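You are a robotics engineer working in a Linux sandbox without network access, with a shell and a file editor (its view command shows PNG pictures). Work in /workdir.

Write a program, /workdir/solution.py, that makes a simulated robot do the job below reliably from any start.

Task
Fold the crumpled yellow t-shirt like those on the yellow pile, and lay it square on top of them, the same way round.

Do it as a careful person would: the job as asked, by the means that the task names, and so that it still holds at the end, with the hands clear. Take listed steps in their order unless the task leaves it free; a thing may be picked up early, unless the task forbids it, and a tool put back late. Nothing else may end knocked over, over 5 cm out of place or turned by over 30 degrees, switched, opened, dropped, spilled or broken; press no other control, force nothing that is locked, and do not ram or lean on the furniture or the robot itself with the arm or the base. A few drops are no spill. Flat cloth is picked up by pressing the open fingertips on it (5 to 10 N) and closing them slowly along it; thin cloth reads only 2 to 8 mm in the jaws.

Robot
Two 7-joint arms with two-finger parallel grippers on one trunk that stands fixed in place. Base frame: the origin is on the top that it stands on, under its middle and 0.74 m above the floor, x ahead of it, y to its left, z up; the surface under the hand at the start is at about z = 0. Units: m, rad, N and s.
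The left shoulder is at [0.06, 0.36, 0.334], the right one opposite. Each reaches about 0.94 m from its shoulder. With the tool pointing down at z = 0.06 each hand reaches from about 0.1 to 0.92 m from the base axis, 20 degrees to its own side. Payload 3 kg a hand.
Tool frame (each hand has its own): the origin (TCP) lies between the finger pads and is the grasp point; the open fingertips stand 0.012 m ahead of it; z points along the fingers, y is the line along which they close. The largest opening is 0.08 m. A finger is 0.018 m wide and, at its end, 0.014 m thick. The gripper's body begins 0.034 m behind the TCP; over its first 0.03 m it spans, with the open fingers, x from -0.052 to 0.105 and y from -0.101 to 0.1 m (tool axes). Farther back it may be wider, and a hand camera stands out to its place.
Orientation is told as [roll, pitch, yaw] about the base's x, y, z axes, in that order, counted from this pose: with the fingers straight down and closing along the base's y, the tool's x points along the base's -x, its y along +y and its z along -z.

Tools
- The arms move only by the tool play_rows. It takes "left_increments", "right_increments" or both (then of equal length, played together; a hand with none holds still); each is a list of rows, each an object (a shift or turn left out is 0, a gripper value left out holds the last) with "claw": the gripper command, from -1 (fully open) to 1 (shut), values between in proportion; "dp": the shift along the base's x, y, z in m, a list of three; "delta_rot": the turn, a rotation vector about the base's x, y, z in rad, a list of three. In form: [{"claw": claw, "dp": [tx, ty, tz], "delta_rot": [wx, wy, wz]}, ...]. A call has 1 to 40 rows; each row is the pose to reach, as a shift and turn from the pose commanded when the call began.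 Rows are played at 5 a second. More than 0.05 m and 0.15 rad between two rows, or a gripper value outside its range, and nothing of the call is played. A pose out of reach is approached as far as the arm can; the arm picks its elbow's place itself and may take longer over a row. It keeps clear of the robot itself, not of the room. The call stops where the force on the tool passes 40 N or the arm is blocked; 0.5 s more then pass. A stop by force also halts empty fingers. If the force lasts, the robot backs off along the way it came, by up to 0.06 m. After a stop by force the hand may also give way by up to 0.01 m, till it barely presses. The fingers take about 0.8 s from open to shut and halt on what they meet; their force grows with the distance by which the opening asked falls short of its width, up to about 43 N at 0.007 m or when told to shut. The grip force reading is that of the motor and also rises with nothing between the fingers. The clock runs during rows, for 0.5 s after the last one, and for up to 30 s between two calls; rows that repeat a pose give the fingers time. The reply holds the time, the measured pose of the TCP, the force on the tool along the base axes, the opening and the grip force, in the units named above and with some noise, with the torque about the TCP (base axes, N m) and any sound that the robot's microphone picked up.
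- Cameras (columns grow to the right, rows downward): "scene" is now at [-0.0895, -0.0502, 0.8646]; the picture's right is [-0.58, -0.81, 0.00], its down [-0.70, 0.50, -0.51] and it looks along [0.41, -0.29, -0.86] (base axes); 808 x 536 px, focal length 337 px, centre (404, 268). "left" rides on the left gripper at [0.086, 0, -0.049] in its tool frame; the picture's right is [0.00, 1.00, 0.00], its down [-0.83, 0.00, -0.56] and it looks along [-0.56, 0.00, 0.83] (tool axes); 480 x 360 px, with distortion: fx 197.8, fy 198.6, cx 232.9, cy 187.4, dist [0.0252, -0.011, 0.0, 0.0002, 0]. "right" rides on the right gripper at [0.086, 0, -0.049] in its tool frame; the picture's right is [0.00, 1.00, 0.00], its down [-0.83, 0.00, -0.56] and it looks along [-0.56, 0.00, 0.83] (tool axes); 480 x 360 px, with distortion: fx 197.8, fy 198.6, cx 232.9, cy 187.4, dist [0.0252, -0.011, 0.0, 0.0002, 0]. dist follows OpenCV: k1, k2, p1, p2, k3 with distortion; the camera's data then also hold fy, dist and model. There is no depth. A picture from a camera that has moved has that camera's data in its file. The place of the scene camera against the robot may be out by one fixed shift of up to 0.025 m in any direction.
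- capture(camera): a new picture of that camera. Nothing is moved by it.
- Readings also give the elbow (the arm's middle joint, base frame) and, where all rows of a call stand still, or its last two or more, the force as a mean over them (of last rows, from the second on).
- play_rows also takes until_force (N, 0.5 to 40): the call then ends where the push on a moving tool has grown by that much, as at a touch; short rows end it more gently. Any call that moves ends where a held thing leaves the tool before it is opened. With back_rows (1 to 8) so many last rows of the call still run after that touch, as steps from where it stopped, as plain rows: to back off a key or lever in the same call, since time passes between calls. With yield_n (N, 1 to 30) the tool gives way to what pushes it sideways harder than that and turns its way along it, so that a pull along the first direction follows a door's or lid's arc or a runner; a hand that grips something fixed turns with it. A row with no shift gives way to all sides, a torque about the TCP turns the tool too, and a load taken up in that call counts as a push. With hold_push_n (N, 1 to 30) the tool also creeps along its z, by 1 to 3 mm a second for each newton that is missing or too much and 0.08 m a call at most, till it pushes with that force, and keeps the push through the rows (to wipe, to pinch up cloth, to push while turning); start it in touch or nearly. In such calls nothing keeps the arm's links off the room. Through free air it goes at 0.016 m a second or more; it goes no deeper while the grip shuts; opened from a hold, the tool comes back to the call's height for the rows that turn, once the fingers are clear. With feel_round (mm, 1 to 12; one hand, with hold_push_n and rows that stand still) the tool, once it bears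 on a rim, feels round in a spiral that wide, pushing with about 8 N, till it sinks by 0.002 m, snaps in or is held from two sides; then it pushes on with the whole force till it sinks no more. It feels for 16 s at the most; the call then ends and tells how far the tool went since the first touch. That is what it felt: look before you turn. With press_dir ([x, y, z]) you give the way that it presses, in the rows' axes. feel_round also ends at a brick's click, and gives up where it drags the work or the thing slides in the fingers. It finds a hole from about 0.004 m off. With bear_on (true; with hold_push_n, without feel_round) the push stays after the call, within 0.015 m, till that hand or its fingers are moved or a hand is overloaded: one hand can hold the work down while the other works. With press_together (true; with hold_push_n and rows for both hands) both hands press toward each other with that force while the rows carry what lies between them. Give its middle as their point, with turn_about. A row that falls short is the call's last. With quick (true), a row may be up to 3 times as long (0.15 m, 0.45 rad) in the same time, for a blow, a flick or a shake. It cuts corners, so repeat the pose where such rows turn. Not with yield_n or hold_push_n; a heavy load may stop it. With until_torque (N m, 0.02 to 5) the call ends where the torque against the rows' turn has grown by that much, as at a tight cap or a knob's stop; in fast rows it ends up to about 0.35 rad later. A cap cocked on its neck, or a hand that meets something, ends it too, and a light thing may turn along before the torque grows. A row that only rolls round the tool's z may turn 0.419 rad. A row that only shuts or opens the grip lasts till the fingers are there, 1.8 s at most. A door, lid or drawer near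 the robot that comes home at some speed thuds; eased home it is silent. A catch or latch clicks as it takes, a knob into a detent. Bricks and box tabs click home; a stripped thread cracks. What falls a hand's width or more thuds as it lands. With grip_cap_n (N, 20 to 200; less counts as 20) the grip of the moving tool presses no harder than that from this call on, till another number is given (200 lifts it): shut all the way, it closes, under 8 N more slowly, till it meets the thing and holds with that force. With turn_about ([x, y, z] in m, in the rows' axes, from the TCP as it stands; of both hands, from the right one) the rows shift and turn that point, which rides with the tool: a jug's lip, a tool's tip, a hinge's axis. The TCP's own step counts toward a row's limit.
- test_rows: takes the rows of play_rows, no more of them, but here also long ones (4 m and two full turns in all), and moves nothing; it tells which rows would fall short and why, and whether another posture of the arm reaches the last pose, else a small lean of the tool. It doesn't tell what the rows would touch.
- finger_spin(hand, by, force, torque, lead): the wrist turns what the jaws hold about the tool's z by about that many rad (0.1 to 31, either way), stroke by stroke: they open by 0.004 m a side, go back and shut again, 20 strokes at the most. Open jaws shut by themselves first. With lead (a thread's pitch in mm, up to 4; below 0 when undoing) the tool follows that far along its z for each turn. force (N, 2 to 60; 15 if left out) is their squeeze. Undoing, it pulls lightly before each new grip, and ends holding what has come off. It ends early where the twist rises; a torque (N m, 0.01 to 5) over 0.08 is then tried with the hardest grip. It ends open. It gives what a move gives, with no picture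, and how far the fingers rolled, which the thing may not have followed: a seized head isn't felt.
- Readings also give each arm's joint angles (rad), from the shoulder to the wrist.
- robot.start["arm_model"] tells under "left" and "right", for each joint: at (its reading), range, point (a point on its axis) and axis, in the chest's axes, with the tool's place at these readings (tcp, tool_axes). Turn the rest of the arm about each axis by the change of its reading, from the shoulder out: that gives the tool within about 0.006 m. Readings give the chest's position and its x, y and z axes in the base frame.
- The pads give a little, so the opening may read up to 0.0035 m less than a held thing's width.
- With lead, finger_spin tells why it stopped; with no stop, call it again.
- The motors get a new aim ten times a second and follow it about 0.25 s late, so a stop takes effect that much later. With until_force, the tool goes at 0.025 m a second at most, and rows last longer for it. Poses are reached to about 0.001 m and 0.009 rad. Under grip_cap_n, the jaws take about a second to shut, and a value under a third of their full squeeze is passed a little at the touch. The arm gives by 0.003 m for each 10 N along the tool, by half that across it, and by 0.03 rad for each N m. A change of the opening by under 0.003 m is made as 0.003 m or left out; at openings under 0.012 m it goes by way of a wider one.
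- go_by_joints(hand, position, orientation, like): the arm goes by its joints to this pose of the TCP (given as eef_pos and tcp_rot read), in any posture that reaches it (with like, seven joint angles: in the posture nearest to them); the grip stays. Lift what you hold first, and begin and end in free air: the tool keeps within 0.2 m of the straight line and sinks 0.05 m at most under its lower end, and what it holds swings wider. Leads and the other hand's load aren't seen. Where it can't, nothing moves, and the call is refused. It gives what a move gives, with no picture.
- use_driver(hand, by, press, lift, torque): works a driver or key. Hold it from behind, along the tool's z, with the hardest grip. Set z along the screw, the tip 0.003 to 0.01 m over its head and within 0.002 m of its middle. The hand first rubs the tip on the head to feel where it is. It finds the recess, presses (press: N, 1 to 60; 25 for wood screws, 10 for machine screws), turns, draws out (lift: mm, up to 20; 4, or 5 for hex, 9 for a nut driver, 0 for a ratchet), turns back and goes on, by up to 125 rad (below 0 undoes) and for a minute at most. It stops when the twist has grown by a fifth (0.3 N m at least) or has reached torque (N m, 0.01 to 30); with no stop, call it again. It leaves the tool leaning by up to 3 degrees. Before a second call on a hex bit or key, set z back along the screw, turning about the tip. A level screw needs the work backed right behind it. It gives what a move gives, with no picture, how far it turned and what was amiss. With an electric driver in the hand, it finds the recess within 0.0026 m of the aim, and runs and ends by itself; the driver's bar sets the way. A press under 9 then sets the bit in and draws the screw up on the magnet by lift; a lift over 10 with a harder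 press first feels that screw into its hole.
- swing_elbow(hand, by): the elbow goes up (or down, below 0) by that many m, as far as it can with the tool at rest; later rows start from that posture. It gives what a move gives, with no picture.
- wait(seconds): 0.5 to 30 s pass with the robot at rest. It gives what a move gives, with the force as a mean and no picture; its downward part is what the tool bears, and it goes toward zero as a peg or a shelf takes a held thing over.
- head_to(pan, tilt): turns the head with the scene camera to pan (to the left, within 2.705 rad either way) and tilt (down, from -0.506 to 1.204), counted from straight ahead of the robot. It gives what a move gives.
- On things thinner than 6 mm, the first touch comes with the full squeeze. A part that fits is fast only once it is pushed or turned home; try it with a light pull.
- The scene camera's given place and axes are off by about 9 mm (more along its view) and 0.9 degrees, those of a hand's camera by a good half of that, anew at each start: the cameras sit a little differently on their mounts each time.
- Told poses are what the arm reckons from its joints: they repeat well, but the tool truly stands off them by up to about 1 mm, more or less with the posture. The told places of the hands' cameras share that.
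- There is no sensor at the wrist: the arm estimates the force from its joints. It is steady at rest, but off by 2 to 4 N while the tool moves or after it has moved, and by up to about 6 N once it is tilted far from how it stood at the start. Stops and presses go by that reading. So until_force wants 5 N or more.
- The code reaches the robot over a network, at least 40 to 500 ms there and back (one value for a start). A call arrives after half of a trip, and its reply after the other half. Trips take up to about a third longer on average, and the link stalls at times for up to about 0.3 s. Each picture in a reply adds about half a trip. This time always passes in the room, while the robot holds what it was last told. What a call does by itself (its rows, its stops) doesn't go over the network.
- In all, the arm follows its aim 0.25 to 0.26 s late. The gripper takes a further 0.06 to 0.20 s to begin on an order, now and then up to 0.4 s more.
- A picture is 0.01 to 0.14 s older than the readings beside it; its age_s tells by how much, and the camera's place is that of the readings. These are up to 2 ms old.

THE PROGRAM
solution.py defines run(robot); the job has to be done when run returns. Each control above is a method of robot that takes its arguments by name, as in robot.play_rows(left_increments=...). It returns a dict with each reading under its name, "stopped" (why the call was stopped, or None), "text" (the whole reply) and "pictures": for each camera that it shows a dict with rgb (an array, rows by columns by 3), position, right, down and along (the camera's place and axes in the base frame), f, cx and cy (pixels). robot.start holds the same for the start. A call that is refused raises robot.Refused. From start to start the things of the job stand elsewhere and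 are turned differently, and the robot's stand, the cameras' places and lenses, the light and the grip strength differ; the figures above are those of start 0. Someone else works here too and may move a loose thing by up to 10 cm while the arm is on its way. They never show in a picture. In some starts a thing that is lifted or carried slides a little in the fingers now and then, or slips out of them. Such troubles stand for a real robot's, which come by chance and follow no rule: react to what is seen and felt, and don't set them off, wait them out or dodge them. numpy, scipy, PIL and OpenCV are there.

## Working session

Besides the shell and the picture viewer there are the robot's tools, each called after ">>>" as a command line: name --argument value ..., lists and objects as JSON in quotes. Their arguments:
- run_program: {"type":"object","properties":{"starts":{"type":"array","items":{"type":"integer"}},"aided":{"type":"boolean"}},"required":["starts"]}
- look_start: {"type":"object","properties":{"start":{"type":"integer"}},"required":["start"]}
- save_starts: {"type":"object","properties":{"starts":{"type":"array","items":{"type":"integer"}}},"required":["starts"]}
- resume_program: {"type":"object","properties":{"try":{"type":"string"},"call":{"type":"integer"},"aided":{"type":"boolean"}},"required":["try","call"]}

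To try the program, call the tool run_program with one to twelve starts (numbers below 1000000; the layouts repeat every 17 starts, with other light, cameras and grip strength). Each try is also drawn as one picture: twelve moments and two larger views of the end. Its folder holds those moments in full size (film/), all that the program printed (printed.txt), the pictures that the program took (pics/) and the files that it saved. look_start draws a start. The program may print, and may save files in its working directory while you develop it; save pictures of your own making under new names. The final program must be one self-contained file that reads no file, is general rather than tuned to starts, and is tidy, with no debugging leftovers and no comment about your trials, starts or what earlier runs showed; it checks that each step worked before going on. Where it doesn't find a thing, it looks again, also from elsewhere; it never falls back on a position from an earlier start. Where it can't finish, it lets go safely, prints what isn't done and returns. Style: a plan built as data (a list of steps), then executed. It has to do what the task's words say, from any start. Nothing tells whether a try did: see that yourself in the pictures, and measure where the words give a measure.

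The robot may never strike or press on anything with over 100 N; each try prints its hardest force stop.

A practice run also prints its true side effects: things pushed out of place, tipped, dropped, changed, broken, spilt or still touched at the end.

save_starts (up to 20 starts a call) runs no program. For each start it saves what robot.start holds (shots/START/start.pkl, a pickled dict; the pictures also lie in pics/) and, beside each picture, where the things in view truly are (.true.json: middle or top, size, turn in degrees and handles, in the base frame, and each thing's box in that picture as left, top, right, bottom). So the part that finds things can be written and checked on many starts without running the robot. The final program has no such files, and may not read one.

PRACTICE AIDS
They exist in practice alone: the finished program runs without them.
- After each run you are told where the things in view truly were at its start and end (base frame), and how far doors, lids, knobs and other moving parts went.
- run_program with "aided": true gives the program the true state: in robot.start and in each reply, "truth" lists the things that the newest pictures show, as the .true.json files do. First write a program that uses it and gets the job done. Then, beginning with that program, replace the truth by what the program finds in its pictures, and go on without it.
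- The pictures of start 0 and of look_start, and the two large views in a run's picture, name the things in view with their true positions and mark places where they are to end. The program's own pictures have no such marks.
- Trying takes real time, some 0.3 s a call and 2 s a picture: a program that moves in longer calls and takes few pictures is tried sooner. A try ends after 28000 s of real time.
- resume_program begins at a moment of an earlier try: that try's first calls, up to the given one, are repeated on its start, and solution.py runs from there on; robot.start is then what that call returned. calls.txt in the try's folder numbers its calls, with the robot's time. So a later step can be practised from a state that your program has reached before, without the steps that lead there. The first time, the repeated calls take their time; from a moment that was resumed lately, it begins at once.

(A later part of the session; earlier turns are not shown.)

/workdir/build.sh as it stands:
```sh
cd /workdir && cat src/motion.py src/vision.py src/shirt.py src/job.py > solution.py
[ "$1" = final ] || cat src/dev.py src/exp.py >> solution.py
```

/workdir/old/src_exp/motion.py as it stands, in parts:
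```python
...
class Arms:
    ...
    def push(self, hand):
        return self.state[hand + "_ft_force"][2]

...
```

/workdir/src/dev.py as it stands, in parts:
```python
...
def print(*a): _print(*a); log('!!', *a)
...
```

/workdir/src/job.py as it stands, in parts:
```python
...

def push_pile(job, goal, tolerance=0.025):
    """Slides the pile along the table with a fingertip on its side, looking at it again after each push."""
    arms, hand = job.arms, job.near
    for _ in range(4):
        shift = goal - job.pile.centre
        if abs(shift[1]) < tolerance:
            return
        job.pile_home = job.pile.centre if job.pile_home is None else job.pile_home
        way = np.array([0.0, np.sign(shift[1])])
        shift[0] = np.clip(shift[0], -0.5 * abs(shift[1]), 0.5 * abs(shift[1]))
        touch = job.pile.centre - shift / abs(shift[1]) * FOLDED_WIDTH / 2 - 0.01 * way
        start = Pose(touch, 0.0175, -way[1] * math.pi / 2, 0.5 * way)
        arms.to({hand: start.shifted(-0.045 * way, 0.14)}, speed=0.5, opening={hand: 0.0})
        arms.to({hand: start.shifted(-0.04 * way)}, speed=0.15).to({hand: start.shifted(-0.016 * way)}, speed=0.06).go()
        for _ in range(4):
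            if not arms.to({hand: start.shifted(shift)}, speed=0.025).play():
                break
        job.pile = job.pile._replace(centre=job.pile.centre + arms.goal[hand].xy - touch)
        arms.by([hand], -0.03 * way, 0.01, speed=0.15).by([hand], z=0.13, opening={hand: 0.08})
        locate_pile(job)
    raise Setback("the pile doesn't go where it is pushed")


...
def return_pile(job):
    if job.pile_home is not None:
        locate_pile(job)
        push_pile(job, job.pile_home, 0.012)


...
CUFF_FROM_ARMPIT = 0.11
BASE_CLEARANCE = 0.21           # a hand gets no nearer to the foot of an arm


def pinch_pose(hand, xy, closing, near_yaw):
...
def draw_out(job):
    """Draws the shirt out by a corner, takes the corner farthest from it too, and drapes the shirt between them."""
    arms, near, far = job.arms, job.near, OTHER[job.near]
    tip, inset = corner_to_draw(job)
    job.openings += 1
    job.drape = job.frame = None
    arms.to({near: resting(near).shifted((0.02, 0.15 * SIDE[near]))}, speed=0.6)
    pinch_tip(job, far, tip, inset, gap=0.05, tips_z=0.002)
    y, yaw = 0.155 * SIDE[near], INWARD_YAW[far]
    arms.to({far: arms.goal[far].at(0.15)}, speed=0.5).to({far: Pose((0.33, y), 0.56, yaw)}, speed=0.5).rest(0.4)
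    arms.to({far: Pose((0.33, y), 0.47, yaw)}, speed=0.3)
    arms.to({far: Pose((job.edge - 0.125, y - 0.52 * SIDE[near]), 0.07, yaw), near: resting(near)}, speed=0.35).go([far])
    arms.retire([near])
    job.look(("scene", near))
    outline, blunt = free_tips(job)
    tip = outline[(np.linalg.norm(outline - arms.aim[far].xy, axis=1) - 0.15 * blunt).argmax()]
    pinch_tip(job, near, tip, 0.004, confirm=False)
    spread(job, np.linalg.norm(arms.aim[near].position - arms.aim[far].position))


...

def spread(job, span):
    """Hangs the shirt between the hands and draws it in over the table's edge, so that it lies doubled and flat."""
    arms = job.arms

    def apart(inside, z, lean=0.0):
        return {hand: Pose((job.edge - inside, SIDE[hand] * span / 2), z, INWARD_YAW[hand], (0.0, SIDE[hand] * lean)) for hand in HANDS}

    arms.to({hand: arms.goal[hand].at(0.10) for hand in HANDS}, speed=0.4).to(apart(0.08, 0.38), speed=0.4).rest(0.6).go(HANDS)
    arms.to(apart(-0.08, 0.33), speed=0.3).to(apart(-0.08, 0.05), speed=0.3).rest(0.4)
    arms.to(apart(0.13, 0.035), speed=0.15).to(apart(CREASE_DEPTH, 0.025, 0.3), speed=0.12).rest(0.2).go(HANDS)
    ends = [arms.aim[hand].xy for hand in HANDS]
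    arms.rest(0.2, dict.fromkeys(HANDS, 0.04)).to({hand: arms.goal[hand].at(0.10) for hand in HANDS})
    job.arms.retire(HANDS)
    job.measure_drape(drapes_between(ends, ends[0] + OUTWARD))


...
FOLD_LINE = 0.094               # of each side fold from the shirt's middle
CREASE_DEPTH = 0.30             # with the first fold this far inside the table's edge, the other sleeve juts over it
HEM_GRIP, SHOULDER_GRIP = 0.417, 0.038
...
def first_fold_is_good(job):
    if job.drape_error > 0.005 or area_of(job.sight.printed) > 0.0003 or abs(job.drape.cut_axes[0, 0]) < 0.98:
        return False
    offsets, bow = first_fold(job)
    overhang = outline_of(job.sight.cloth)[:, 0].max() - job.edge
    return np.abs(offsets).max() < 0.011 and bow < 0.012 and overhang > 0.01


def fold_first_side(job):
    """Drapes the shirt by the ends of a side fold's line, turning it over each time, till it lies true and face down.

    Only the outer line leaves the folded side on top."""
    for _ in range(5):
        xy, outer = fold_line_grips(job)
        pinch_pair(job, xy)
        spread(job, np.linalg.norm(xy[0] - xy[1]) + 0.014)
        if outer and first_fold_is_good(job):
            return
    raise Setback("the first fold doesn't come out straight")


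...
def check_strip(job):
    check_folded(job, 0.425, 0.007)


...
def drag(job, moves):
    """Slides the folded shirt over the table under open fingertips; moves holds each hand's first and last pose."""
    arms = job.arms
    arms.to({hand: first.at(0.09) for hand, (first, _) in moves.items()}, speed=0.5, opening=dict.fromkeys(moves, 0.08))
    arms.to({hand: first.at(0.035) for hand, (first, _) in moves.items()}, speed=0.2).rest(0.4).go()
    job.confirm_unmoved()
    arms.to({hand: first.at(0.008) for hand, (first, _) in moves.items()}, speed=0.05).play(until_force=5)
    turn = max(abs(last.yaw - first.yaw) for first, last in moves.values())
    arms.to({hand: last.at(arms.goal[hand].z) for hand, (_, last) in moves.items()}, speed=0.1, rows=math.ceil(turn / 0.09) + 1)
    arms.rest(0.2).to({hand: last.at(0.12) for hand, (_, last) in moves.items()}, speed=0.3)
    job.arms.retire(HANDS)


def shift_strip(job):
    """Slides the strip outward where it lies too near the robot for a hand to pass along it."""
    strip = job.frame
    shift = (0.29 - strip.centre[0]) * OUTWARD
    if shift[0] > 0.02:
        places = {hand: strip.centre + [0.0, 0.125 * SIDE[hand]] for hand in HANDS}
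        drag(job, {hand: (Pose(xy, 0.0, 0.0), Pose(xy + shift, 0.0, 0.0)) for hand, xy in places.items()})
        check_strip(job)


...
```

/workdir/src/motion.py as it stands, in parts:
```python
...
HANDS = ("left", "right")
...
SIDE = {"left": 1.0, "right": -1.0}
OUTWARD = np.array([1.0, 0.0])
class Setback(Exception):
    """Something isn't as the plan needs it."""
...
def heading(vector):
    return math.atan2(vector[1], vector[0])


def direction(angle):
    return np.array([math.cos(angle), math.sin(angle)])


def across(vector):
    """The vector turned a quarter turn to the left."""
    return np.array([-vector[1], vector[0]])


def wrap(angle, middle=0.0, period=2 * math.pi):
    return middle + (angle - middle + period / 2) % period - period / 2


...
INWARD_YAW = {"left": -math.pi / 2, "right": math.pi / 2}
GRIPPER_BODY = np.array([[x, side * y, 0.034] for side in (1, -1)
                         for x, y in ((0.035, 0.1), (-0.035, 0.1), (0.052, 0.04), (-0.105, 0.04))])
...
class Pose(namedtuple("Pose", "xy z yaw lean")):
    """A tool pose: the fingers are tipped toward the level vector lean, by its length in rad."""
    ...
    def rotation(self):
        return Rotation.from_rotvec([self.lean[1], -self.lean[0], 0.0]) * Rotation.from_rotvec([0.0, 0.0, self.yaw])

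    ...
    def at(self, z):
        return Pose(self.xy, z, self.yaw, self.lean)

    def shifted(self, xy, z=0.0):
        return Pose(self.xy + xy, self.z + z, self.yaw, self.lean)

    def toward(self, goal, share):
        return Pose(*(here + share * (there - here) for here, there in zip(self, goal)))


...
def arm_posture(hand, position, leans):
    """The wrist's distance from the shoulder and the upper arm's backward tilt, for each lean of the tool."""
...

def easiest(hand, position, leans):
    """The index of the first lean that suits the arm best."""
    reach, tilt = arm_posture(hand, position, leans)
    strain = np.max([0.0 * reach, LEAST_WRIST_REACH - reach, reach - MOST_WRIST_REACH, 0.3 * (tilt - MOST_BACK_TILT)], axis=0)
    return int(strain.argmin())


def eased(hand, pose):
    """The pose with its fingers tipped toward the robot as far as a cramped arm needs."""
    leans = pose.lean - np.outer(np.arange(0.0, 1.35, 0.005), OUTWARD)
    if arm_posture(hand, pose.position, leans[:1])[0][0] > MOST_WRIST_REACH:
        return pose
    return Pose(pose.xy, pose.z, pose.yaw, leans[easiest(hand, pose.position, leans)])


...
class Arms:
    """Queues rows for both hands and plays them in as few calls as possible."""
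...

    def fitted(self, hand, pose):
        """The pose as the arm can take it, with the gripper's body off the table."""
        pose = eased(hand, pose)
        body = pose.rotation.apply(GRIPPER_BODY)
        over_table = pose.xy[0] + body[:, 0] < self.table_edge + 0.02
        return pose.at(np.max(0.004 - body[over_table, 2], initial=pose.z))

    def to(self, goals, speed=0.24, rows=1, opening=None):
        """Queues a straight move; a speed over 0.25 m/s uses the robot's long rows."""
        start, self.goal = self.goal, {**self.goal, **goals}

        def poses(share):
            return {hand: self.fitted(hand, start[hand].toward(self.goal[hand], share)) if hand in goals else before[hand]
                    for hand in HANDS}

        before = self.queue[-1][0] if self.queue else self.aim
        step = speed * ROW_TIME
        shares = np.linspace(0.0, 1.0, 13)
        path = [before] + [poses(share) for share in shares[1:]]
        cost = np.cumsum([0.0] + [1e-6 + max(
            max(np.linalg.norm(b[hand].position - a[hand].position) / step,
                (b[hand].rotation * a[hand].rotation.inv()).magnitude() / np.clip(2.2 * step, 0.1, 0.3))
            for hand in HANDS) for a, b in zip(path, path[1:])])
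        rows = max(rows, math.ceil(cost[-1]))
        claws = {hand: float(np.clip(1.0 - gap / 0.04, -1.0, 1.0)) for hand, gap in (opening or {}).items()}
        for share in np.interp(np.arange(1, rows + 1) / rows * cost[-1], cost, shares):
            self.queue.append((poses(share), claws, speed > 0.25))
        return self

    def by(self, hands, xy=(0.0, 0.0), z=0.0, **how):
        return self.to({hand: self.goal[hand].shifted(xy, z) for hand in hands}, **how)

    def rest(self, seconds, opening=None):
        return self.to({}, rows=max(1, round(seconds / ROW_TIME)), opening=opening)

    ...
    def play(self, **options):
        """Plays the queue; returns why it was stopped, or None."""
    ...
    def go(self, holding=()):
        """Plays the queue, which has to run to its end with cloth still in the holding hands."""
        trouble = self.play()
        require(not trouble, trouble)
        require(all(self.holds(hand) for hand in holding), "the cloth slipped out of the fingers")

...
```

```bash
cd /workdir && for s in 37 39 43 50 51 53; do echo "##### $s"; grep "^==\|^  >\|^!!" runs/045_start$s/log.txt | cut -c1-150; done
```

```text
##### 37
== survey after call 0 clock 0
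  > agreeing 764
== find_pile after call 5 clock 7.8
  > [0.304 0.5  ] 1.3 sea 3.5
== take_off_pile after call 11 clock 16.6
== make_room after call 11 clock 16.6
== open_out after call 14 clock 21.9
  > e0.0025
  > e0.0033
== lay_flat after call 47 clock 117.6
  > e0.0153
== fold_first_side after call 55 clock 145.1
  > e0.0046
  > e0.0040
  > [-0.028 -0.021 -0.029 -0.007] bow 0.004 oh 0.012
  > e0.0045
  > e0.0043
!! Couldn't fold in the first side: an edge of the shirt isn't where it should be
== open_out after call 100 clock 257.0
  > e0.0033
  > e0.0059
== lay_flat after call 131 clock 346.4
  > e0.0146
== fold_first_side after call 140 clock 375.6
  > e0.0026
  > e0.0016
  > [-0.     0.006  0.004 -0.001] bow 0.002 oh 0.022
== fold_second_side after call 158 clock 433.2
== check_strip after call 168 clock 461.1
  > 0.427x0.186 +0.009 -0.012 87.8
== shift_strip after call 168 clock 461.1
== fold_hem after call 168 clock 461.1
== check_bundle after call 177 clock 487.7
  > 0.209x0.196 +0.011 -0.009 -91.3
== slide_to_edge after call 177 clock 487.7
  > 0.209x0.189 +0.002 -0.006 -0.7
== fetch_pile after call 183 clock 502.6
  > [0.305 0.5  ] 1.5 sea 3.1
== lay_on_pile after call 187 clock 509.7
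  > 0.209x0.189 +0.002 -0.006 -0.6
== smooth_collar after call 194 clock 539.0
== check_pile after call 198 clock 549.6
  > [0.315 0.497] 1.7 sea 6.6
== return_pile after call 199 clock 552.0
== clear_hands after call 199 clock 552.0
!! undone []
##### 39
== survey after call 0 clock 0
  > agreeing 536
== find_pile after call 5 clock 6.4
  > [0.303 0.453] 1.5 sea 3.5
== take_off_pile after call 11 clock 13.5
== make_room after call 11 clock 13.5
== open_out after call 13 clock 16.6
  > e0.0034
  > e0.0028
== lay_flat after call 46 clock 101.4
  > e0.0067
== fold_first_side after call 54 clock 121.6
  > e0.0021
  > e0.0020
  > [ 0.008  0.012  0.009 -0.001] bow 0.004 oh 0.016
  > e0.0022
  > e0.0022
  > [-0.013 -0.003 -0.001 -0.003] bow 0.005 oh 0.014
  > e0.0030
!! Couldn't fold in the first side: the first fold doesn't come out straight
== open_out after call 110 clock 266.9
  > e0.0039
  > e0.0020
== lay_flat after call 141 clock 361.1
  > e0.0058
== fold_first_side after call 151 clock 389.3
  > e0.0014
  > [-0.01  -0.003  0.003  0.007] bow 0.003 oh 0.014
== fold_second_side after call 160 clock 412.8
== check_strip after call 171 clock 438.1
  > 0.427x0.185 +0.011 -0.010 89.2
== shift_strip after call 171 clock 438.1
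== fold_hem after call 171 clock 438.1
== check_bundle after call 180 clock 470.6
  > 0.210x0.195 +0.011 -0.012 -91.5
== slide_to_edge after call 180 clock 470.6
  > 0.210x0.190 +0.003 -0.007 -2.4
== fetch_pile after call 186 clock 484.2
  > [0.303 0.453] 1.6 sea 3.4
== lay_on_pile after call 190 clock 490.2
  > 0.210x0.190 +0.003 -0.007 -2.4
== smooth_collar after call 197 clock 517.1
== check_pile after call 201 clock 526.9
  > [0.309 0.46 ] 3.6 sea -1.0
== return_pile after call 202 clock 529.2
== clear_hands after call 202 clock 529.2
!! undone []
##### 43
== survey after call 0 clock 0
  > agreeing 429
== find_pile after call 5 clock 6.8
  > [0.304 0.352] 1.3 sea 1.1
== take_off_pile after call 11 clock 14.3
== make_room after call 11 clock 14.3
== open_out after call 13 clock 17.6
  > e0.0124
  > e0.0027
== lay_flat after call 46 clock 114.0
  > e0.0071
== fold_first_side after call 54 clock 140.1
  > e0.0022
  > e0.0022
  > [-0.004 -0.    -0.002 -0.004] bow 0.004 oh 0.024
== fold_second_side after call 74 clock 186.1
== check_strip after call 84 clock 213.0
  > 0.430x0.187 +0.010 -0.009 88.8
== shift_strip after call 84 clock 213.0
== fold_hem after call 84 clock 213.0
== check_bundle after call 93 clock 237.4
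  > 0.211x0.189 +0.011 -0.010 -92.3
== slide_to_edge after call 93 clock 237.4
  > 0.211x0.184 +0.004 -0.010 -1.6
== fetch_pile after call 99 clock 251.2
  > [0.304 0.353] 0.5 sea 2.1
== lay_on_pile after call 103 clock 257.5
  > 0.211x0.184 +0.004 -0.010 -1.6
== smooth_collar after call 110 clock 280.2
== check_pile after call 114 clock 290.6
  > [0.31  0.353] -0.3 sea 3.0
== return_pile after call 115 clock 293.0
== clear_hands after call 115 clock 293.0
!! undone []
##### 50
== survey after call 0 clock 0
  > agreeing 649
== find_pile after call 5 clock 6.3
  > [0.301 0.655] 0.9 sea 6.3
== take_off_pile after call 11 clock 12.6
== make_room after call 11 clock 12.6
== open_out after call 14 clock 16.8
  > e0.0087
  > e0.0033
== lay_flat after call 46 clock 90.8
  > e0.0062
== fold_first_side after call 55 clock 117.9
  > e0.0019
  > e0.0020
  > [-0.002  0.006  0.004  0.   ] bow 0.003 oh 0.024
== fold_second_side after call 75 clock 172.2
== check_strip after call 85 clock 198.3
  > 0.431x0.184 +0.009 -0.012 87.9
== shift_strip after call 85 clock 198.3
== fold_hem after call 85 clock 198.3
== check_bundle after call 94 clock 226.3
  > 0.214x0.197 +0.010 -0.014 -92.6
== slide_to_edge after call 94 clock 226.3
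  > 0.214x0.191 +0.002 -0.007 -0.7
== fetch_pile after call 100 clock 238.9
  > [0.302 0.653] 1.5 sea 3.1
  > [0.305 0.505] 4.5 sea 6.2
== lay_on_pile after call 108 clock 259.6
  > 0.214x0.191 +0.001 -0.007 -0.6
== smooth_collar after call 115 clock 283.1
== check_pile after call 119 clock 292.4
  > [0.308 0.505] 4.3 sea 10.9
== return_pile after call 120 clock 294.5
  > [0.308 0.505] 4.2 sea 11.1
  > [0.3  0.66] 2.3 sea 8.4
== clear_hands after call 126 clock 311.1
!! undone []
##### 51
== survey after call 0 clock 0
  > agreeing 287
== find_pile after call 5 clock 6.6
  > [0.253 0.202] -0.1 sea -2.4
== take_off_pile after call 11 clock 12.6
== make_room after call 11 clock 12.6
  > [0.273 0.369] 4.4 sea 5.3
== open_out after call 18 clock 33.0
  > e0.0050
  > e0.0059
== lay_flat after call 49 clock 110.1
  > e0.0063
== fold_first_side after call 57 clock 138.9
  > e0.0018
  > e0.0017
  > [ 0.006  0.005  0.004 -0.001] bow 0.002 oh 0.006
  > e0.0026
  > e0.0015
  > [-0.001  0.001  0.004 -0.005] bow 0.004 oh -0.002
  > e0.0017
!! Couldn't fold in the first side: the first fold doesn't come out straight
== open_out after call 108 clock 292.2
  > e0.0020
== lay_flat after call 122 clock 336.9
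  > e0.0094
== fold_first_side after call 130 clock 361.2
  > e0.0057
  > e0.0025
  > e0.0015
  > [-0.002 -0.     0.003  0.001] bow 0.002 oh 0.014
== fold_second_side after call 159 clock 437.5
== check_strip after call 169 clock 463.2
  > 0.426x0.180 +0.010 -0.008 90.8
== shift_strip after call 169 clock 463.2
  > 0.420x0.182 +0.013 -0.009 100.5
== fold_hem after call 176 clock 476.3
!! Couldn't fold the hem up to the shoulders: a hand fell short
== check_strip after call 190 clock 507.0
!! Couldn't check the side folds: the shirt has come unfolded
== open_out after call 193 clock 510.0
  > e0.0112
  > e0.0037
== lay_flat after call 223 clock 579.0
  > e0.0075
== fold_first_side after call 232 clock 604.4
  > e0.0018
  > e0.0017
  > [-0.006  0.002  0.004  0.003] bow 0.003 oh 0.016
== fold_second_side after call 251 clock 659.5
== check_strip after call 261 clock 689.0
  > 0.427x0.179 +0.009 -0.010 92.7
== shift_strip after call 261 clock 689.0
  > 0.427x0.180 +0.009 -0.010 93.8
== fold_hem after call 268 clock 701.8
== check_bundle after call 277 clock 733.8
  > 0.209x0.189 +0.010 -0.011 -87.2
== slide_to_edge after call 277 clock 733.8
  > 0.209x0.185 +0.003 -0.008 -0.6
== fetch_pile after call 283 clock 746.3
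  > [0.274 0.369] 4.3 sea 5.9
== lay_on_pile after call 287 clock 751.8
  > 0.209x0.185 +0.003 -0.006 -0.8
== smooth_collar after call 294 clock 782.3
== check_pile after call 298 clock 792.7
  > [0.276 0.368] 3.7 sea 7.3
== return_pile after call 299 clock 794.8
  > [0.275 0.369] 3.5 sea 7.0
  > [0.262 0.184] -2.2 sea 3.0
  > [0.263 0.184] -2.2 sea 3.3
  > [0.263 0.185] -2.3 sea 2.5
  > [0.263 0.185] -2.2 sea 2.9
!! Couldn't put the pile back in its place: the pile doesn't go where it is pushed
== return_pile after call 322 clock 851.1
  > [0.261 0.185] -1.9 sea 3.3
  > [0.262 0.184] -1.9 sea 3.1
  > [0.263 0.184] -1.8 sea 3.1
  > [0.263 0.184] -1.9 sea 3.1
  > [0.263 0.184] -2.1 sea 3.5
!! Couldn't put the pile back in its place: the pile doesn't go where it is pushed
== return_pile after call 343 clock 898.9
  > [0.262 0.185] -2.3 sea 3.4
  > [0.262 0.185] -2.3 sea 3.2
  > [0.263 0.184] -2.2 sea 3.7
  > [0.262 0.184] -2.1 sea 4.1
  > [0.263 0.184] -2.3 sea 3.7
!! Couldn't put the pile back in its place: the pile doesn't go where it is pushed
== return_pile after call 364 clock 946.9
  > [0.262 0.185] -2.0 sea 3.9
  > [0.262 0.184] -1.7 sea 3.8
  > [0.263 0.185] -1.6 sea 3.0
  > [0.263 0.185] -2.1 sea 3.3
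  > [0.263 0.185] -2.0 sea 2.8
!! Couldn't put the pile back in its place: the pile doesn't go where it is pushed
!! undone ['put the pile back in its place', 'clear the hands']
##### 53
== survey after call 0 clock 0
  > agreeing 652
== find_pile after call 5 clock 5.8
  > [0.304 0.604] 1.1 sea 5.4
== take_off_pile after call 11 clock 11.2
== make_room after call 11 clock 11.2
== open_out after call 14 clock 15.1
  > e0.0111
  > e0.0029
== lay_flat after call 47 clock 96.9
  > e0.0087
== fold_first_side after call 57 clock 123.0
  > e0.0022
  > e0.0019
  > [-0.001 -0.001 -0.003 -0.004] bow 0.004 oh 0.026
== fold_second_side after call 76 clock 166.4
== check_strip after call 86 clock 191.0
  > 0.431x0.185 +0.009 -0.010 87.7
== shift_strip after call 86 clock 191.0
== fold_hem after call 86 clock 191.0
== check_bundle after call 95 clock 216.8
  > 0.212x0.194 +0.010 -0.011 -93.8
== slide_to_edge after call 95 clock 216.8
  > 0.212x0.188 +0.002 -0.010 -0.7
== fetch_pile after call 101 clock 229.1
  > [0.305 0.604] 1.5 sea 3.0
  > [0.306 0.504] 3.7 sea 5.2
== lay_on_pile after call 109 clock 247.1
  > 0.212x0.188 +0.004 -0.010 -0.7
== smooth_collar after call 116 clock 269.8
== check_pile after call 120 clock 279.5
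  > [0.313 0.508] 3.7 sea 6.4
== return_pile after call 121 clock 281.4
  > [0.313 0.508] 3.7 sea 6.5
  > [0.307 0.613] 3.3 sea 6.3
== clear_hands after call 127 clock 295.5
!! undone []
```

```bash
cd /workdir && cp -r src old/src_045 && cat > /tmp/t.py <<'E'
exec(open('/workdir/src/motion.py').read())
np.set_printoptions(precision=3,suppress=True)
class R: start={h+k:v for h in HANDS for k,v in (('_tcp_rot',[0,0,0]),('_eef_pos',[.4,0,.3]))}
a=Arms(R); a.table_edge=0.452
for least in (0.245,0.225,0.215):
  LEAST_WRIST_REACH=least
  for lean in (0.5,0.6,0.7):
    out=[]
    for y in (0.49,0.42,0.36,0.33,0.31):
        p=Pose((0.275,y),0.0175,math.pi/2,(0,-lean)); f=a.fitted('left',p)
        r,t=arm_posture('left',f.position,f.lean[None])
        body=f.rotation.apply(GRIPPER_BODY)[:,2].min()+f.z
        out.append('y%.2f z%.4f tip%.2f r%.3f t%.2f b%.3f'%(y,f.z,f.lean[0],r[0],t[0],body))
    print(least,lean,' | '.join(out))
E
python3 /tmp/t.py
```

```text
0.245 0.5 y0.49 z0.0175 tip0.00 r0.256 t-0.24 b0.022 | y0.42 z0.0175 tip-0.21 r0.245 t-0.23 b0.010 | y0.36 z0.0244 tip-0.34 r0.243 t-0.21 b0.004 | y0.33 z0.0279 tip-0.38 r0.241 t-0.20 b0.004 | y0.31 z0.0294 tip-0.39 r0.240 t-0.20 b0.004
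0.245 0.6 y0.49 z0.0175 tip0.00 r0.273 t-0.27 b0.016 | y0.42 z0.0175 tip-0.12 r0.245 t-0.25 b0.012 | y0.36 z0.0227 tip-0.28 r0.243 t-0.23 b0.004 | y0.33 z0.0275 tip-0.33 r0.241 t-0.22 b0.004 | y0.31 z0.0300 tip-0.35 r0.240 t-0.21 b0.004
0.245 0.7 y0.49 z0.0175 tip0.00 r0.290 t-0.31 b0.010 | y0.42 z0.0175 tip0.00 r0.246 t-0.28 b0.010 | y0.36 z0.0202 tip-0.21 r0.244 t-0.27 b0.004 | y0.33 z0.0259 tip-0.27 r0.241 t-0.25 b0.004 | y0.31 z0.0288 tip-0.30 r0.240 t-0.24 b0.004
0.225 0.5 y0.49 z0.0175 tip0.00 r0.256 t-0.24 b0.022 | y0.42 z0.0175 tip-0.07 r0.225 t-0.22 b0.020 | y0.36 z0.0175 tip-0.22 r0.225 t-0.22 b0.009 | y0.33 z0.0175 tip-0.27 r0.226 t-0.23 b0.005 | y0.31 z0.0185 tip-0.28 r0.225 t-0.22 b0.004
0.225 0.6 y0.49 z0.0175 tip0.00 r0.273 t-0.27 b0.016 | y0.42 z0.0175 tip0.00 r0.231 t-0.24 b0.016 | y0.36 z0.0175 tip-0.15 r0.225 t-0.24 b0.010 | y0.33 z0.0175 tip-0.21 r0.225 t-0.24 b0.006 | y0.31 z0.0183 tip-0.24 r0.225 t-0.25 b0.004
0.225 0.7 y0.49 z0.0175 tip0.00 r0.290 t-0.31 b0.010 | y0.42 z0.0175 tip0.00 r0.246 t-0.28 b0.010 | y0.36 z0.0175 tip-0.07 r0.225 t-0.27 b0.008 | y0.33 z0.0175 tip-0.14 r0.225 t-0.27 b0.005 | y0.31 z0.0182 tip-0.18 r0.225 t-0.27 b0.004
0.215 0.5 y0.49 z0.0175 tip0.00 r0.256 t-0.24 b0.022 | y0.42 z0.0175 tip0.00 r0.217 t-0.21 b0.022 | y0.36 z0.0175 tip-0.16 r0.216 t-0.21 b0.015 | y0.33 z0.0175 tip-0.20 r0.215 t-0.22 b0.011 | y0.31 z0.0175 tip-0.22 r0.216 t-0.22 b0.009
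0.215 0.6 y0.49 z0.0175 tip0.00 r0.273 t-0.27 b0.016 | y0.42 z0.0175 tip0.00 r0.231 t-0.24 b0.016 | y0.36 z0.0175 tip-0.08 r0.215 t-0.23 b0.013 | y0.33 z0.0175 tip-0.14 r0.215 t-0.24 b0.011 | y0.31 z0.0175 tip-0.17 r0.215 t-0.24 b0.010
0.215 0.7 y0.49 z0.0175 tip0.00 r0.290 t-0.31 b0.010 | y0.42 z0.0175 tip0.00 r0.246 t-0.28 b0.010 | y0.36 z0.0175 tip0.00 r0.217 t-0.26 b0.010 | y0.33 z0.0175 tip-0.07 r0.215 t-0.27 b0.008 | y0.31 z0.0175 tip-0.10 r0.215 t-0.27 b0.006
```

```bash
cd /workdir && python3 - <<'E'
import re
def sub(path, pairs):
    s=open(path).read()
    for a,b in pairs:
        assert s.count(a)==1,(a,s.count(a))
        s=s.replace(a,b)
    open(path,'w').write(s)
sub('src/motion.py',[
('''def easiest(hand, position, leans):''','''def easiest(hand, position, leans, least_reach=LEAST_WRIST_REACH):'''),
('''np.max([0.0 * reach, LEAST_WRIST_REACH - reach,''','''np.max([0.0 * reach, least_reach - reach,'''),
('''def eased(hand, pose):''','''def eased(hand, pose, least_reach=LEAST_WRIST_REACH):'''),
('''leans[easiest(hand, pose.position, leans)])''','''leans[easiest(hand, pose.position, leans, least_reach)])'''),
('''    def fitted(self, hand, pose):''','''    def fitted(self, hand, pose, least_reach):'''),
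('''        pose = eased(hand, pose)
''','''        pose = eased(hand, pose, least_reach)
'''),
('''    def to(self, goals, speed=0.24, rows=1, opening=None):''','''    def to(self, goals, speed=0.24, rows=1, opening=None, least_reach=LEAST_WRIST_REACH):'''),
('''            return {hand: self.fitted(hand, start[hand].toward(self.goal[hand], share)) if hand in goals else before[hand]
                    for hand in HANDS}''','''            return {**before, **{hand: self.fitted(hand, start[hand].toward(goals[hand], share), least_reach) for hand in goals}}'''),
])
sub('src/job.py',[
('''def push_pile(job, goal, tolerance=0.025):
    """Slides the pile along the table with a fingertip on its side, looking at it again after each push."""
''','''def push_pile(job, goal):
    """Slides the pile along the table with a fingertip on its lowest shirt, looking at it again after each push."""
'''),
('''        if abs(shift[1]) < tolerance:''','''        if abs(shift[1]) < 0.022:'''),
('''-way[1] * math.pi / 2, 0.5 * way)''','''-way[1] * math.pi / 2, 0.6 * way)'''),
('''{hand: start.shifted(shift)}, speed=0.025).play():''','''{hand: start.shifted(shift)}, speed=0.025, least_reach=0.225).play():'''),
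('''        push_pile(job, job.pile_home, 0.012)
''','''        x, y = job.pile_home
        push_pile(job, np.array([np.clip(job.pile.centre[0], x - 0.02, x + 0.02), y]))
'''),
('''    spread(job, np.linalg.norm(arms.aim[near].position - arms.aim[far].position))''','''    spread(job, np.linalg.norm(arms.aim[near].position - arms.aim[far].position), job.edge - DRAPE_DEPTH)'''),
('''def spread(job, span):
    """Hangs the shirt between the hands and draws it in over the table's edge, so that it lies doubled and flat."""
    arms = job.arms

    def apart(inside, z, lean=0.0):
        return {hand: Pose((job.edge - inside, SIDE[hand] * span / 2), z, INWARD_YAW[hand], (0.0, SIDE[hand] * lean)) for hand in HANDS}

    arms.to({hand: arms.goal[hand].at(0.10) for hand in HANDS}, speed=0.4).to(apart(0.08, 0.38), speed=0.4).rest(0.6).go(HANDS)
    arms.to(apart(-0.08, 0.33), speed=0.3).to(apart(-0.08, 0.05), speed=0.3).rest(0.4)
    arms.to(apart(0.13, 0.035), speed=0.15).to(apart(CREASE_DEPTH, 0.025, 0.3), speed=0.12).rest(0.2).go(HANDS)
''','''def spread(job, span, crease_x):
    """Hangs the shirt between the hands and draws it in over the table's edge, so that it lies doubled and flat."""
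    arms, edge = job.arms, job.edge

    def apart(x, z, lean=0.0):
        return {hand: Pose((x, SIDE[hand] * span / 2), z, INWARD_YAW[hand], (0.0, SIDE[hand] * lean)) for hand in HANDS}

    arms.by(HANDS, z=0.085, speed=0.4).to(apart(edge - 0.08, 0.38), speed=0.4).rest(0.6).go(HANDS)
    arms.to(apart(edge + 0.08, 0.33), speed=0.3).to(apart(edge + 0.08, 0.05), speed=0.3).rest(0.4)
    arms.to(apart(edge - 0.13, 0.035), speed=0.15).to(apart(crease_x, 0.025, 0.3), speed=0.12).rest(0.2).go(HANDS)
'''.replace("arms.by(HANDS, z=0.085, speed=0.4)","arms.to({hand: arms.goal[hand].at(0.10) for hand in HANDS}, speed=0.4)")),
('''BASE_CLEARANCE = 0.21           # a hand gets no nearer to the foot of an arm
''','''BASE_CLEARANCE = 0.21           # a hand gets no nearer to the foot of an arm
DRAPE_DEPTH = 0.30              # with its crease this far inside the table's edge, a draped shirt's shoulders lie on the table
'''),
('''CREASE_DEPTH = 0.30             # with''','''CREASE_DEPTH = 0.295            # with'''),
('''        spread(job, np.linalg.norm(xy[0] - xy[1]) + 0.014)
''','''        spread(job, np.linalg.norm(xy[0] - xy[1]) + 0.014, max(job.edge - CREASE_DEPTH, 0.167))
'''),
('''    return np.abs(offsets).max() < 0.011 and bow < 0.012 and overhang > 0.01''','''    return np.abs(offsets).max() < 0.0125 and np.ptp(offsets) < 0.016 and bow < 0.012 and overhang > 0.01'''),
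('''    arms.to({hand: first.at(0.008) for hand, (first, _) in moves.items()}, speed=0.05).play(until_force=5)
''','''    for hand, (first, _) in moves.items():
        arms.to({hand: first.at(0.008)}, speed=0.05).play(until_force=5)
'''),
('''    """Slides the strip outward where it lies too near the robot for a hand to pass along it."""
    strip = job.frame
    shift = (0.29 - strip.centre[0]) * OUTWARD
    if shift[0] > 0.02:
        places = {hand: strip.centre + [0.0, 0.125 * SIDE[hand]] for hand in HANDS}
        drag(job, {hand: (Pose(xy, 0.0, 0.0), Pose(xy + shift, 0.0, 0.0)) for hand, xy in places.items()})
        check_strip(job)
''','''    """Slides the strip outward and straight where it lies too near the robot or too much askew for a hand to pass along it."""
    for _ in range(4):
        centre, turn = job.frame.centre, wrap(heading(job.frame.axis) - math.pi / 2, 0.0, math.pi)
        goal = np.maximum(centre, [0.29, -math.inf])
        if abs(turn) < 0.08 and goal[0] - centre[0] < 0.02:
            return
        drag(job, {hand: (Pose(centre + 0.125 * SIDE[hand] * across(direction(turn)), 0.0, turn),
                          Pose(goal + 0.125 * SIDE[hand] * across(OUTWARD), 0.0, 0.0)) for hand in HANDS})
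        check_strip(job)
    raise Setback("the strip doesn't slide into place")
'''),
])
E
sh build.sh && python3 -c "import ast;ast.parse(open('solution.py').read())" && awk '/^== shift_strip after call 169/{f=1} /^== check_strip after call 190/{f=0} f' runs/045_start51/log.txt | cut -c1-200 | head -60; awk '/^== shift_strip after call 261/{f=1} /^== fold_hem after call 268/{f=0} f' runs/045_start51/log.txt | cut -c1-200 | head -60; grep -A1 "^  > 0.4" runs/045_start*/log.txt | grep centre
```

```text
== shift_strip after call 169 clock 463.2
#171 play_rows  real 2067 clock 466.7 
      l [0.223, 0.1169, 0.0347] [0.0, 0.199, -0.002] F[-0.9, -0.4, 1.1] w0.0797 g0.0
        ql [0.414, 0.197, 0.532, 2.925, 0.354, 0.175, 0.59]
      r [0.2228, -0.1331, 0.035] [0.0, 0.279, -0.004] F[1.1, 0.1, -0.2] w0.08 g0.0
        qr [0.442, 0.175, 0.478, 2.916, 0.543, 0.278, 0.387]
      ['stops so far: 6, the hardest at 40 N']
#172 capture scene real 2068 clock None 
#173 play_rows  real 2080 clock 468.6 stopped in row 3 (right hand): the force on the tool changed by as much as was asked; the commanded pose now lies on the row's line, as far along as the tool got
      l [0.2238, 0.1172, 0.0194] [0.001, 0.14, -0.002] F[-1.4, -1.0, 0.7] w0.0797 g0.1
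        ql [0.565, 0.265, 0.387, 2.932, 0.269, 0.049, 0.674]
      r [0.2237, -0.1323, 0.0198] [0.007, 0.234, 0.0] F[2.7, 1.1, 1.0] w0.08 g0.2
        qr [0.464, 0.253, 0.468, 2.916, 0.525, 0.155, 0.401]
      ['stops so far: 6, the hardest at 40 N', "stopped in row 3 (right hand): the force on the tool changed by as much as was asked; the commanded pose now lies on the row's line, as far along as the
#174 play_rows  real 2093 clock 472.3 
      l [0.3998, 0.3002, 0.2597] [-0.001, -0.004, -1.576] F[-0.4, -0.6, -0.7] w0.0797 g0.1
        ql [0.874, -0.693, -0.726, 2.773, -0.525, 0.993, -0.993]
      r [0.3994, -0.3001, 0.2595] [-0.004, -0.011, 1.571] F[-0.3, 1.3, -0.9] w0.08 g0.2
        qr [0.902, -0.716, -0.759, 2.775, -0.553, 0.998, -0.969]
      ['stops so far: 6, the hardest at 40 N']
#175 go_by_joints  real 2095 clock 474.3 
      l [0.4001, 0.3002, 0.2597] [0.002, 0.0, -1.573] F[-0.9, 0.8, 1.2] w0.0797 g0.0
        ql [0.185, -0.541, -0.012, 2.801, -0.009, 0.88, -1.393]
      r [0.3994, -0.3003, 0.2594] [-0.003, -0.007, 1.565] F[-0.4, 1.2, -0.5] w0.08 g0.1
        qr [0.901, -0.714, -0.754, 2.775, -0.555, 0.998, -0.963]
      ['stops so far: 6, the hardest at 40 N']
#176 go_by_joints  real 2096 clock 476.3 
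      l [0.4001, 0.3003, 0.2598] [0.003, 0.0, -1.573] F[-0.9, 0.8, 1.2] w0.0797 g0.1
        ql [0.187, -0.541, -0.012, 2.801, -0.01, 0.878, -1.391]
      r [0.4004, -0.3004, 0.2597] [0.002, -0.004, 1.571] F[-0.4, 1.8, 2.1] w0.08 g0.1
        qr [0.185, -0.538, -0.014, 2.8, -0.003, 0.881, -1.395]
      ['stops so far: 6, the hardest at 40 N']
#177 capture scene real 2097 clock None 
  > 0.420x0.182 +0.013 -0.009 100.5
   centre [ 0.2741 -0.0116]
== fold_hem after call 176 clock 476.3
#178 play_rows  real 2099 clock 480.6 
      l [0.3195, 0.1986, 0.1201] [-0.005, 0.6, 0.185] F[-2.3, -1.7, 0.6] w0.0397 g0.0
        ql [0.147, 0.014, 0.251, 2.681, 0.382, 0.998, 0.288]
      r [0.1611, 0.17, 0.12] [-0.005, 0.007, 0.178] F[0.2, 0.8, 1.2] w0.04 g0.0
        qr [0.74, 0.398, 0.623, 2.243, -0.398, 0.614, 1.478]
      ['stops so far: 6, the hardest at 40 N']
#179 capture scene real 2100 clock None 
#180 play_rows  real 2107 clock 483.0 
      l [0.3198, 0.1986, 0.0188] [0.007, 0.597, 0.19] F[-1.4, -1.5, 7.8] w0.0394 g0.1
        ql [0.168, 0.356, 0.237, 2.63, 0.37, 0.707, 0.251]
      r [0.1612, 0.1701, 0.0167] [0.0, 0.004, 0.182] F[-1.3, -1.0, 6.8] w0.04 g0.6
        qr [0.899, 0.639, 0.419, 2.18, -0.6, 0.436, 1.616]
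      ['stops so far: 6, the hardest at 40 N']
#181 play_rows  real 2141 clock 489.4 
      l [0.3199, 0.1982, 0.0187] [0.003, 0.599, 0.188] F[-1.7, -2.7, 5.3] w0.0038 g30.3
        ql [0.166, 0.358, 0.239, 2.63, 0.374, 0.707, 0.248]
      r [0.1614, 0.1705, 0.0167] [-0.003, -0.002, 0.181] F[0.1, -0.9, 6.6] w0.0042 g11.5
        qr [0.908, 0.639, 0.414, 2.176, -0.606, 0.44, 1.625]
      ['stops so far: 6, the hardest at 40 N']
#182 play_rows  real 2147 clock 490.6 
      l [0.318, 0.2134, 0.0687] [0.0, 0.598, 0.189] F[-3.0, -1.7, -0.1] w0.0038 g30.5
        ql [0.138, 0.168, 0.232, 2.69, 0.363, 0.843, 0.244]
      r [0.1579, 0.1819, 0.0586] [-0.003, 0.0, 0.181] F[-0.2, -0.1, -0.9] w0.0042 g11.1
        qr [0.866, 0.559, 0.489, 2.176, -0.524, 0.524, 1.573]
== shift_strip after call 261 clock 689.0
#263 play_rows  real 2915 clock 692.4 
      l [0.2157, 0.1058, 0.0351] [0.0, 0.154, -0.002] F[-0.5, 0.6, 0.7] w0.0797 g0.1
        ql [0.482, 0.201, 0.504, 2.934, 0.258, 0.12, 0.724]
      r [0.2159, -0.1436, 0.035] [0.0, 0.358, -0.003] F[1.2, -0.2, -0.4] w0.08 g0.0
        qr [0.426, 0.166, 0.461, 2.913, 0.593, 0.368, 0.305]
      ['stops so far: 9, the hardest at 40 N']
#264 capture scene real 2917 clock None 
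#265 play_rows  real 2925 clock 694.3 stopped in row 3 (right hand): the force on the tool changed by as much as was asked; the commanded pose now lies on the row's line, as far along as the tool got
      l [0.2161, 0.1056, 0.0186] [0.002, 0.091, 0.002] F[-1.1, 0.4, 0.6] w0.0797 g0.0
        ql [0.717, 0.272, 0.286, 2.936, 0.18, -0.003, 0.817]
      r [0.2167, -0.1429, 0.0198] [0.005, 0.312, 0.002] F[1.5, -0.2, 3.3] w0.08 g0.2
        qr [0.436, 0.243, 0.468, 2.911, 0.604, 0.246, 0.298]
      ['stops so far: 9, the hardest at 40 N', "stopped in row 3 (right hand): the force on the tool changed by as much as was asked; the commanded pose now lies on the row's line, as far along as the
#266 play_rows  real 2935 clock 698.0 
      l [0.3995, 0.3001, 0.26] [-0.005, -0.009, -1.579] F[-1.0, -0.8, -1.1] w0.0797 g0.0
        ql [0.833, -0.672, -0.686, 2.775, -0.483, 0.979, -1.031]
      r [0.3991, -0.3009, 0.2592] [-0.004, -0.009, 1.573] F[-0.7, 1.6, -0.5] w0.08 g0.1
        qr [0.764, -0.649, -0.621, 2.787, -0.44, 0.949, -1.061]
      ['stops so far: 9, the hardest at 40 N']
#267 go_by_joints  real 2936 clock 700.0 
      l [0.4002, 0.3001, 0.2597] [0.002, -0.002, -1.569] F[-0.7, 0.4, 0.6] w0.0797 g0.2
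        ql [0.183, -0.539, -0.01, 2.801, -0.003, 0.878, -1.391]
      r [0.3991, -0.301, 0.2595] [-0.004, -0.005, 1.566] F[-0.4, 1.4, -0.9] w0.08 g0.0
        qr [0.761, -0.649, -0.618, 2.789, -0.44, 0.949, -1.054]
      ['stops so far: 9, the hardest at 40 N']
#268 go_by_joints  real 2937 clock 701.8 
      l [0.4, 0.3002, 0.2599] [0.004, -0.002, -1.569] F[-0.6, 1.0, 1.1] w0.0797 g0.0
        ql [0.185, -0.541, -0.012, 2.801, -0.005, 0.878, -1.391]
      r [0.4002, -0.2993, 0.2604] [-0.004, 0.004, 1.567] F[0.4, 0.8, 1.6] w0.08 g0.1
        qr [0.187, -0.541, -0.01, 2.8, -0.014, 0.88, -1.381]
      ['stops so far: 9, the hardest at 40 N']
#269 capture scene real 2938 clock None 
  > 0.427x0.180 +0.009 -0.010 93.8
   centre [ 0.2897 -0.0194]
runs/045_start37/log.txt-   centre [ 0.2813 -0.0021]
runs/045_start39/log.txt-   centre [0.2791 0.0016]
runs/045_start43/log.txt-   centre [ 0.2831 -0.0039]
runs/045_start50/log.txt-   centre [ 0.2799 -0.0032]
runs/045_start51/log.txt-   centre [ 0.2235 -0.0078]
runs/045_start51/log.txt-   centre [ 0.2741 -0.0116]
runs/045_start51/log.txt-   centre [ 0.2163 -0.019 ]
runs/045_start51/log.txt-   centre [ 0.2897 -0.0194]
runs/045_start53/log.txt-   centre [ 0.2839 -0.0034]
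```

>>> run_program --starts '[68,85,40,41,44,45]'

```text
start 68: the program ran to its end; ended at 437 s after 171 calls; force stops 0; side effects: none; picture: runs/046_start68/film.png
truly, at the start (base frame, m): yellow t-shirt middle [0.245, -0.162, 0.026], its own corners (two of the hem, then the upper outer ends) [[0.227, -0.155, 0.001], [0.26, -0.213, 0.001], [0.281, -0.25, 0.005], [0.181, -0.087, 0.001]], the middle of its top edge [0.243, -0.277, 0.001], 24% lying open; folded yellow t-shirt middle [0.255, 0.205, 0.031], turned 91.0 degrees
truly, at the end (base frame, m): yellow t-shirt middle [0.279, 0.203, 0.053], its own corners (two of the hem, then the upper outer ends) [[0.161, 0.165, 0.054], [0.168, 0.248, 0.061], [0.261, 0.155, 0.05], [0.257, 0.25, 0.058]], the middle of its top edge [0.182, 0.19, 0.047], 28% lying open; folded yellow t-shirt middle [0.272, 0.205, 0.031], turned 94.0 degrees; folded yellow t-shirt middle [0.257, 0.205, 0.01], turned 88.0 degrees
Couldn't open the shirt out: the shoulders don't come free
undone []

start 85: the program ran to its end; ended at 636 s after 235 calls; force stops 1, the hardest at 40 N; side effects: none; picture: runs/046_start85/film.png
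truly, at the start (base frame, m): yellow t-shirt middle [0.245, -0.162, 0.026], its own corners (two of the hem, then the upper outer ends) [[0.227, -0.155, 0.001], [0.26, -0.213, 0.001], [0.281, -0.25, 0.005], [0.181, -0.087, 0.001]], the middle of its top edge [0.243, -0.277, 0.001], 24% lying open
truly, at the end (base frame, m): yellow t-shirt middle [0.277, 0.196, 0.052], its own corners (two of the hem, then the upper outer ends) [[0.156, 0.164, 0.053], [0.157, 0.243, 0.053], [0.267, 0.142, 0.051], [0.269, 0.243, 0.055]], the middle of its top edge [0.181, 0.193, 0.048], 29% lying open; folded yellow t-shirt middle [0.273, 0.202, 0.031], turned 94.0 degrees; folded yellow t-shirt middle [0.259, 0.202, 0.01], turned 88.0 degrees
Couldn't check the folded shirt: the folded shirt isn't square
undone []

start 40: the program ran to its end; ended at 313 s after 120 calls; force stops 0; side effects: none; picture: runs/046_start40/film.png
truly, at the start (base frame, m): yellow t-shirt middle [0.211, 0.086, 0.026], its own corners (two of the hem, then the upper outer ends) [[0.192, 0.09, 0.001], [0.234, 0.038, 0.001], [0.261, 0.005, 0.005], [0.135, 0.15, 0.001]], the middle of its top edge [0.227, -0.028, 0.001], 24% lying open; folded yellow t-shirt middle [0.305, 0.505, 0.031], turned 91.0 degrees; folded yellow t-shirt middle [0.295, 0.501, 0.01], turned 89.0 degrees
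truly, at the end (base frame, m): yellow t-shirt middle [0.314, 0.501, 0.053], its own corners (two of the hem, then the upper outer ends) [[0.199, 0.464, 0.05], [0.21, 0.536, 0.055], [0.31, 0.453, 0.05], [0.297, 0.543, 0.065]], the middle of its top edge [0.217, 0.498, 0.047], 29% lying open; folded yellow t-shirt middle [0.305, 0.505, 0.031], turned 91.0 degrees; folded yellow t-shirt middle [0.295, 0.501, 0.01], turned 89.0 degrees
undone []

start 41: the program ran to its end; ended at 914 s after 374 calls; force stops 5, the hardest at 40 N; side effects: none; picture: runs/046_start41/film.png
truly, at the start (base frame, m): yellow t-shirt middle [0.228, 0.086, 0.026], its own corners (two of the hem, then the upper outer ends) [[0.209, 0.087, 0.001], [0.256, 0.04, 0.001], [0.287, 0.011, 0.005], [0.145, 0.14, 0.001]], the middle of its top edge [0.258, -0.025, 0.001], 24% lying open; folded yellow t-shirt middle [0.305, 0.455, 0.031], turned 91.0 degrees; folded yellow t-shirt middle [0.295, 0.451, 0.01], turned 89.0 degrees
truly, at the end (base frame, m): yellow t-shirt middle [0.306, 0.452, 0.054], its own corners (two of the hem, then the upper outer ends) [[0.197, 0.416, 0.05], [0.183, 0.491, 0.055], [0.31, 0.406, 0.051], [0.282, 0.494, 0.068]], the middle of its top edge [0.203, 0.454, 0.048], 27% lying open; folded yellow t-shirt middle [0.305, 0.455, 0.031], turned 91.0 degrees; folded yellow t-shirt middle [0.295, 0.451, 0.01], turned 89.0 degrees
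Couldn't fold in the first side: the first fold doesn't come out straight
Couldn't fold in the first side: the first fold doesn't come out straight
Couldn't fold in the first side: the shirt doesn't lie flat
undone []

start 44: the program ran to its end; ended at 674 s after 267 calls; force stops 3, the hardest at 40 N; side effects: none; picture: runs/046_start44/film.png
truly, at the start (base frame, m): yellow t-shirt middle [0.274, -0.002, 0.026], its own corners (two of the hem, then the upper outer ends) [[0.257, 0.004, 0.001], [0.291, -0.053, 0.001], [0.314, -0.088, 0.005], [0.207, 0.07, 0.001]], the middle of its top edge [0.277, -0.117, 0.001], 24% lying open
truly, at the end (base frame, m): yellow t-shirt middle [0.307, 0.35, 0.053], its own corners (two of the hem, then the upper outer ends) [[0.191, 0.325, 0.052], [0.179, 0.388, 0.047], [0.3, 0.302, 0.05], [0.29, 0.392, 0.056]], the middle of its top edge [0.21, 0.346, 0.054], 27% lying open; folded yellow t-shirt middle [0.306, 0.354, 0.031], turned 91.0 degrees; folded yellow t-shirt middle [0.295, 0.35, 0.01], turned 89.0 degrees
Couldn't open the shirt out: the shoulders don't come free
Couldn't check the folded shirt: the folded shirt isn't square
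undone []

start 45: the program ran to its end; ended at 294 s after 118 calls; force stops 1, the hardest at 40 N; side effects: none; picture: runs/046_start45/film.png
truly, at the start (base frame, m): yellow t-shirt middle [0.234, -0.103, 0.026], its own corners (two of the hem, then the upper outer ends) [[0.216, -0.1, 0.001], [0.259, -0.151, 0.001], [0.286, -0.183, 0.005], [0.157, -0.042, 0.001]], the middle of its top edge [0.254, -0.216, 0.001], 24% lying open; folded yellow t-shirt middle [0.305, 0.355, 0.031], turned 91.0 degrees
truly, at the end (base frame, m): yellow t-shirt middle [0.309, 0.353, 0.053], its own corners (two of the hem, then the upper outer ends) [[0.198, 0.314, 0.057], [0.202, 0.372, 0.058], [0.283, 0.301, 0.052], [0.292, 0.393, 0.062]], the middle of its top edge [0.212, 0.351, 0.049], 28% lying open; folded yellow t-shirt middle [0.305, 0.354, 0.031], turned 91.0 degrees; folded yellow t-shirt middle [0.295, 0.351, 0.01], turned 89.0 degrees
undone []
```

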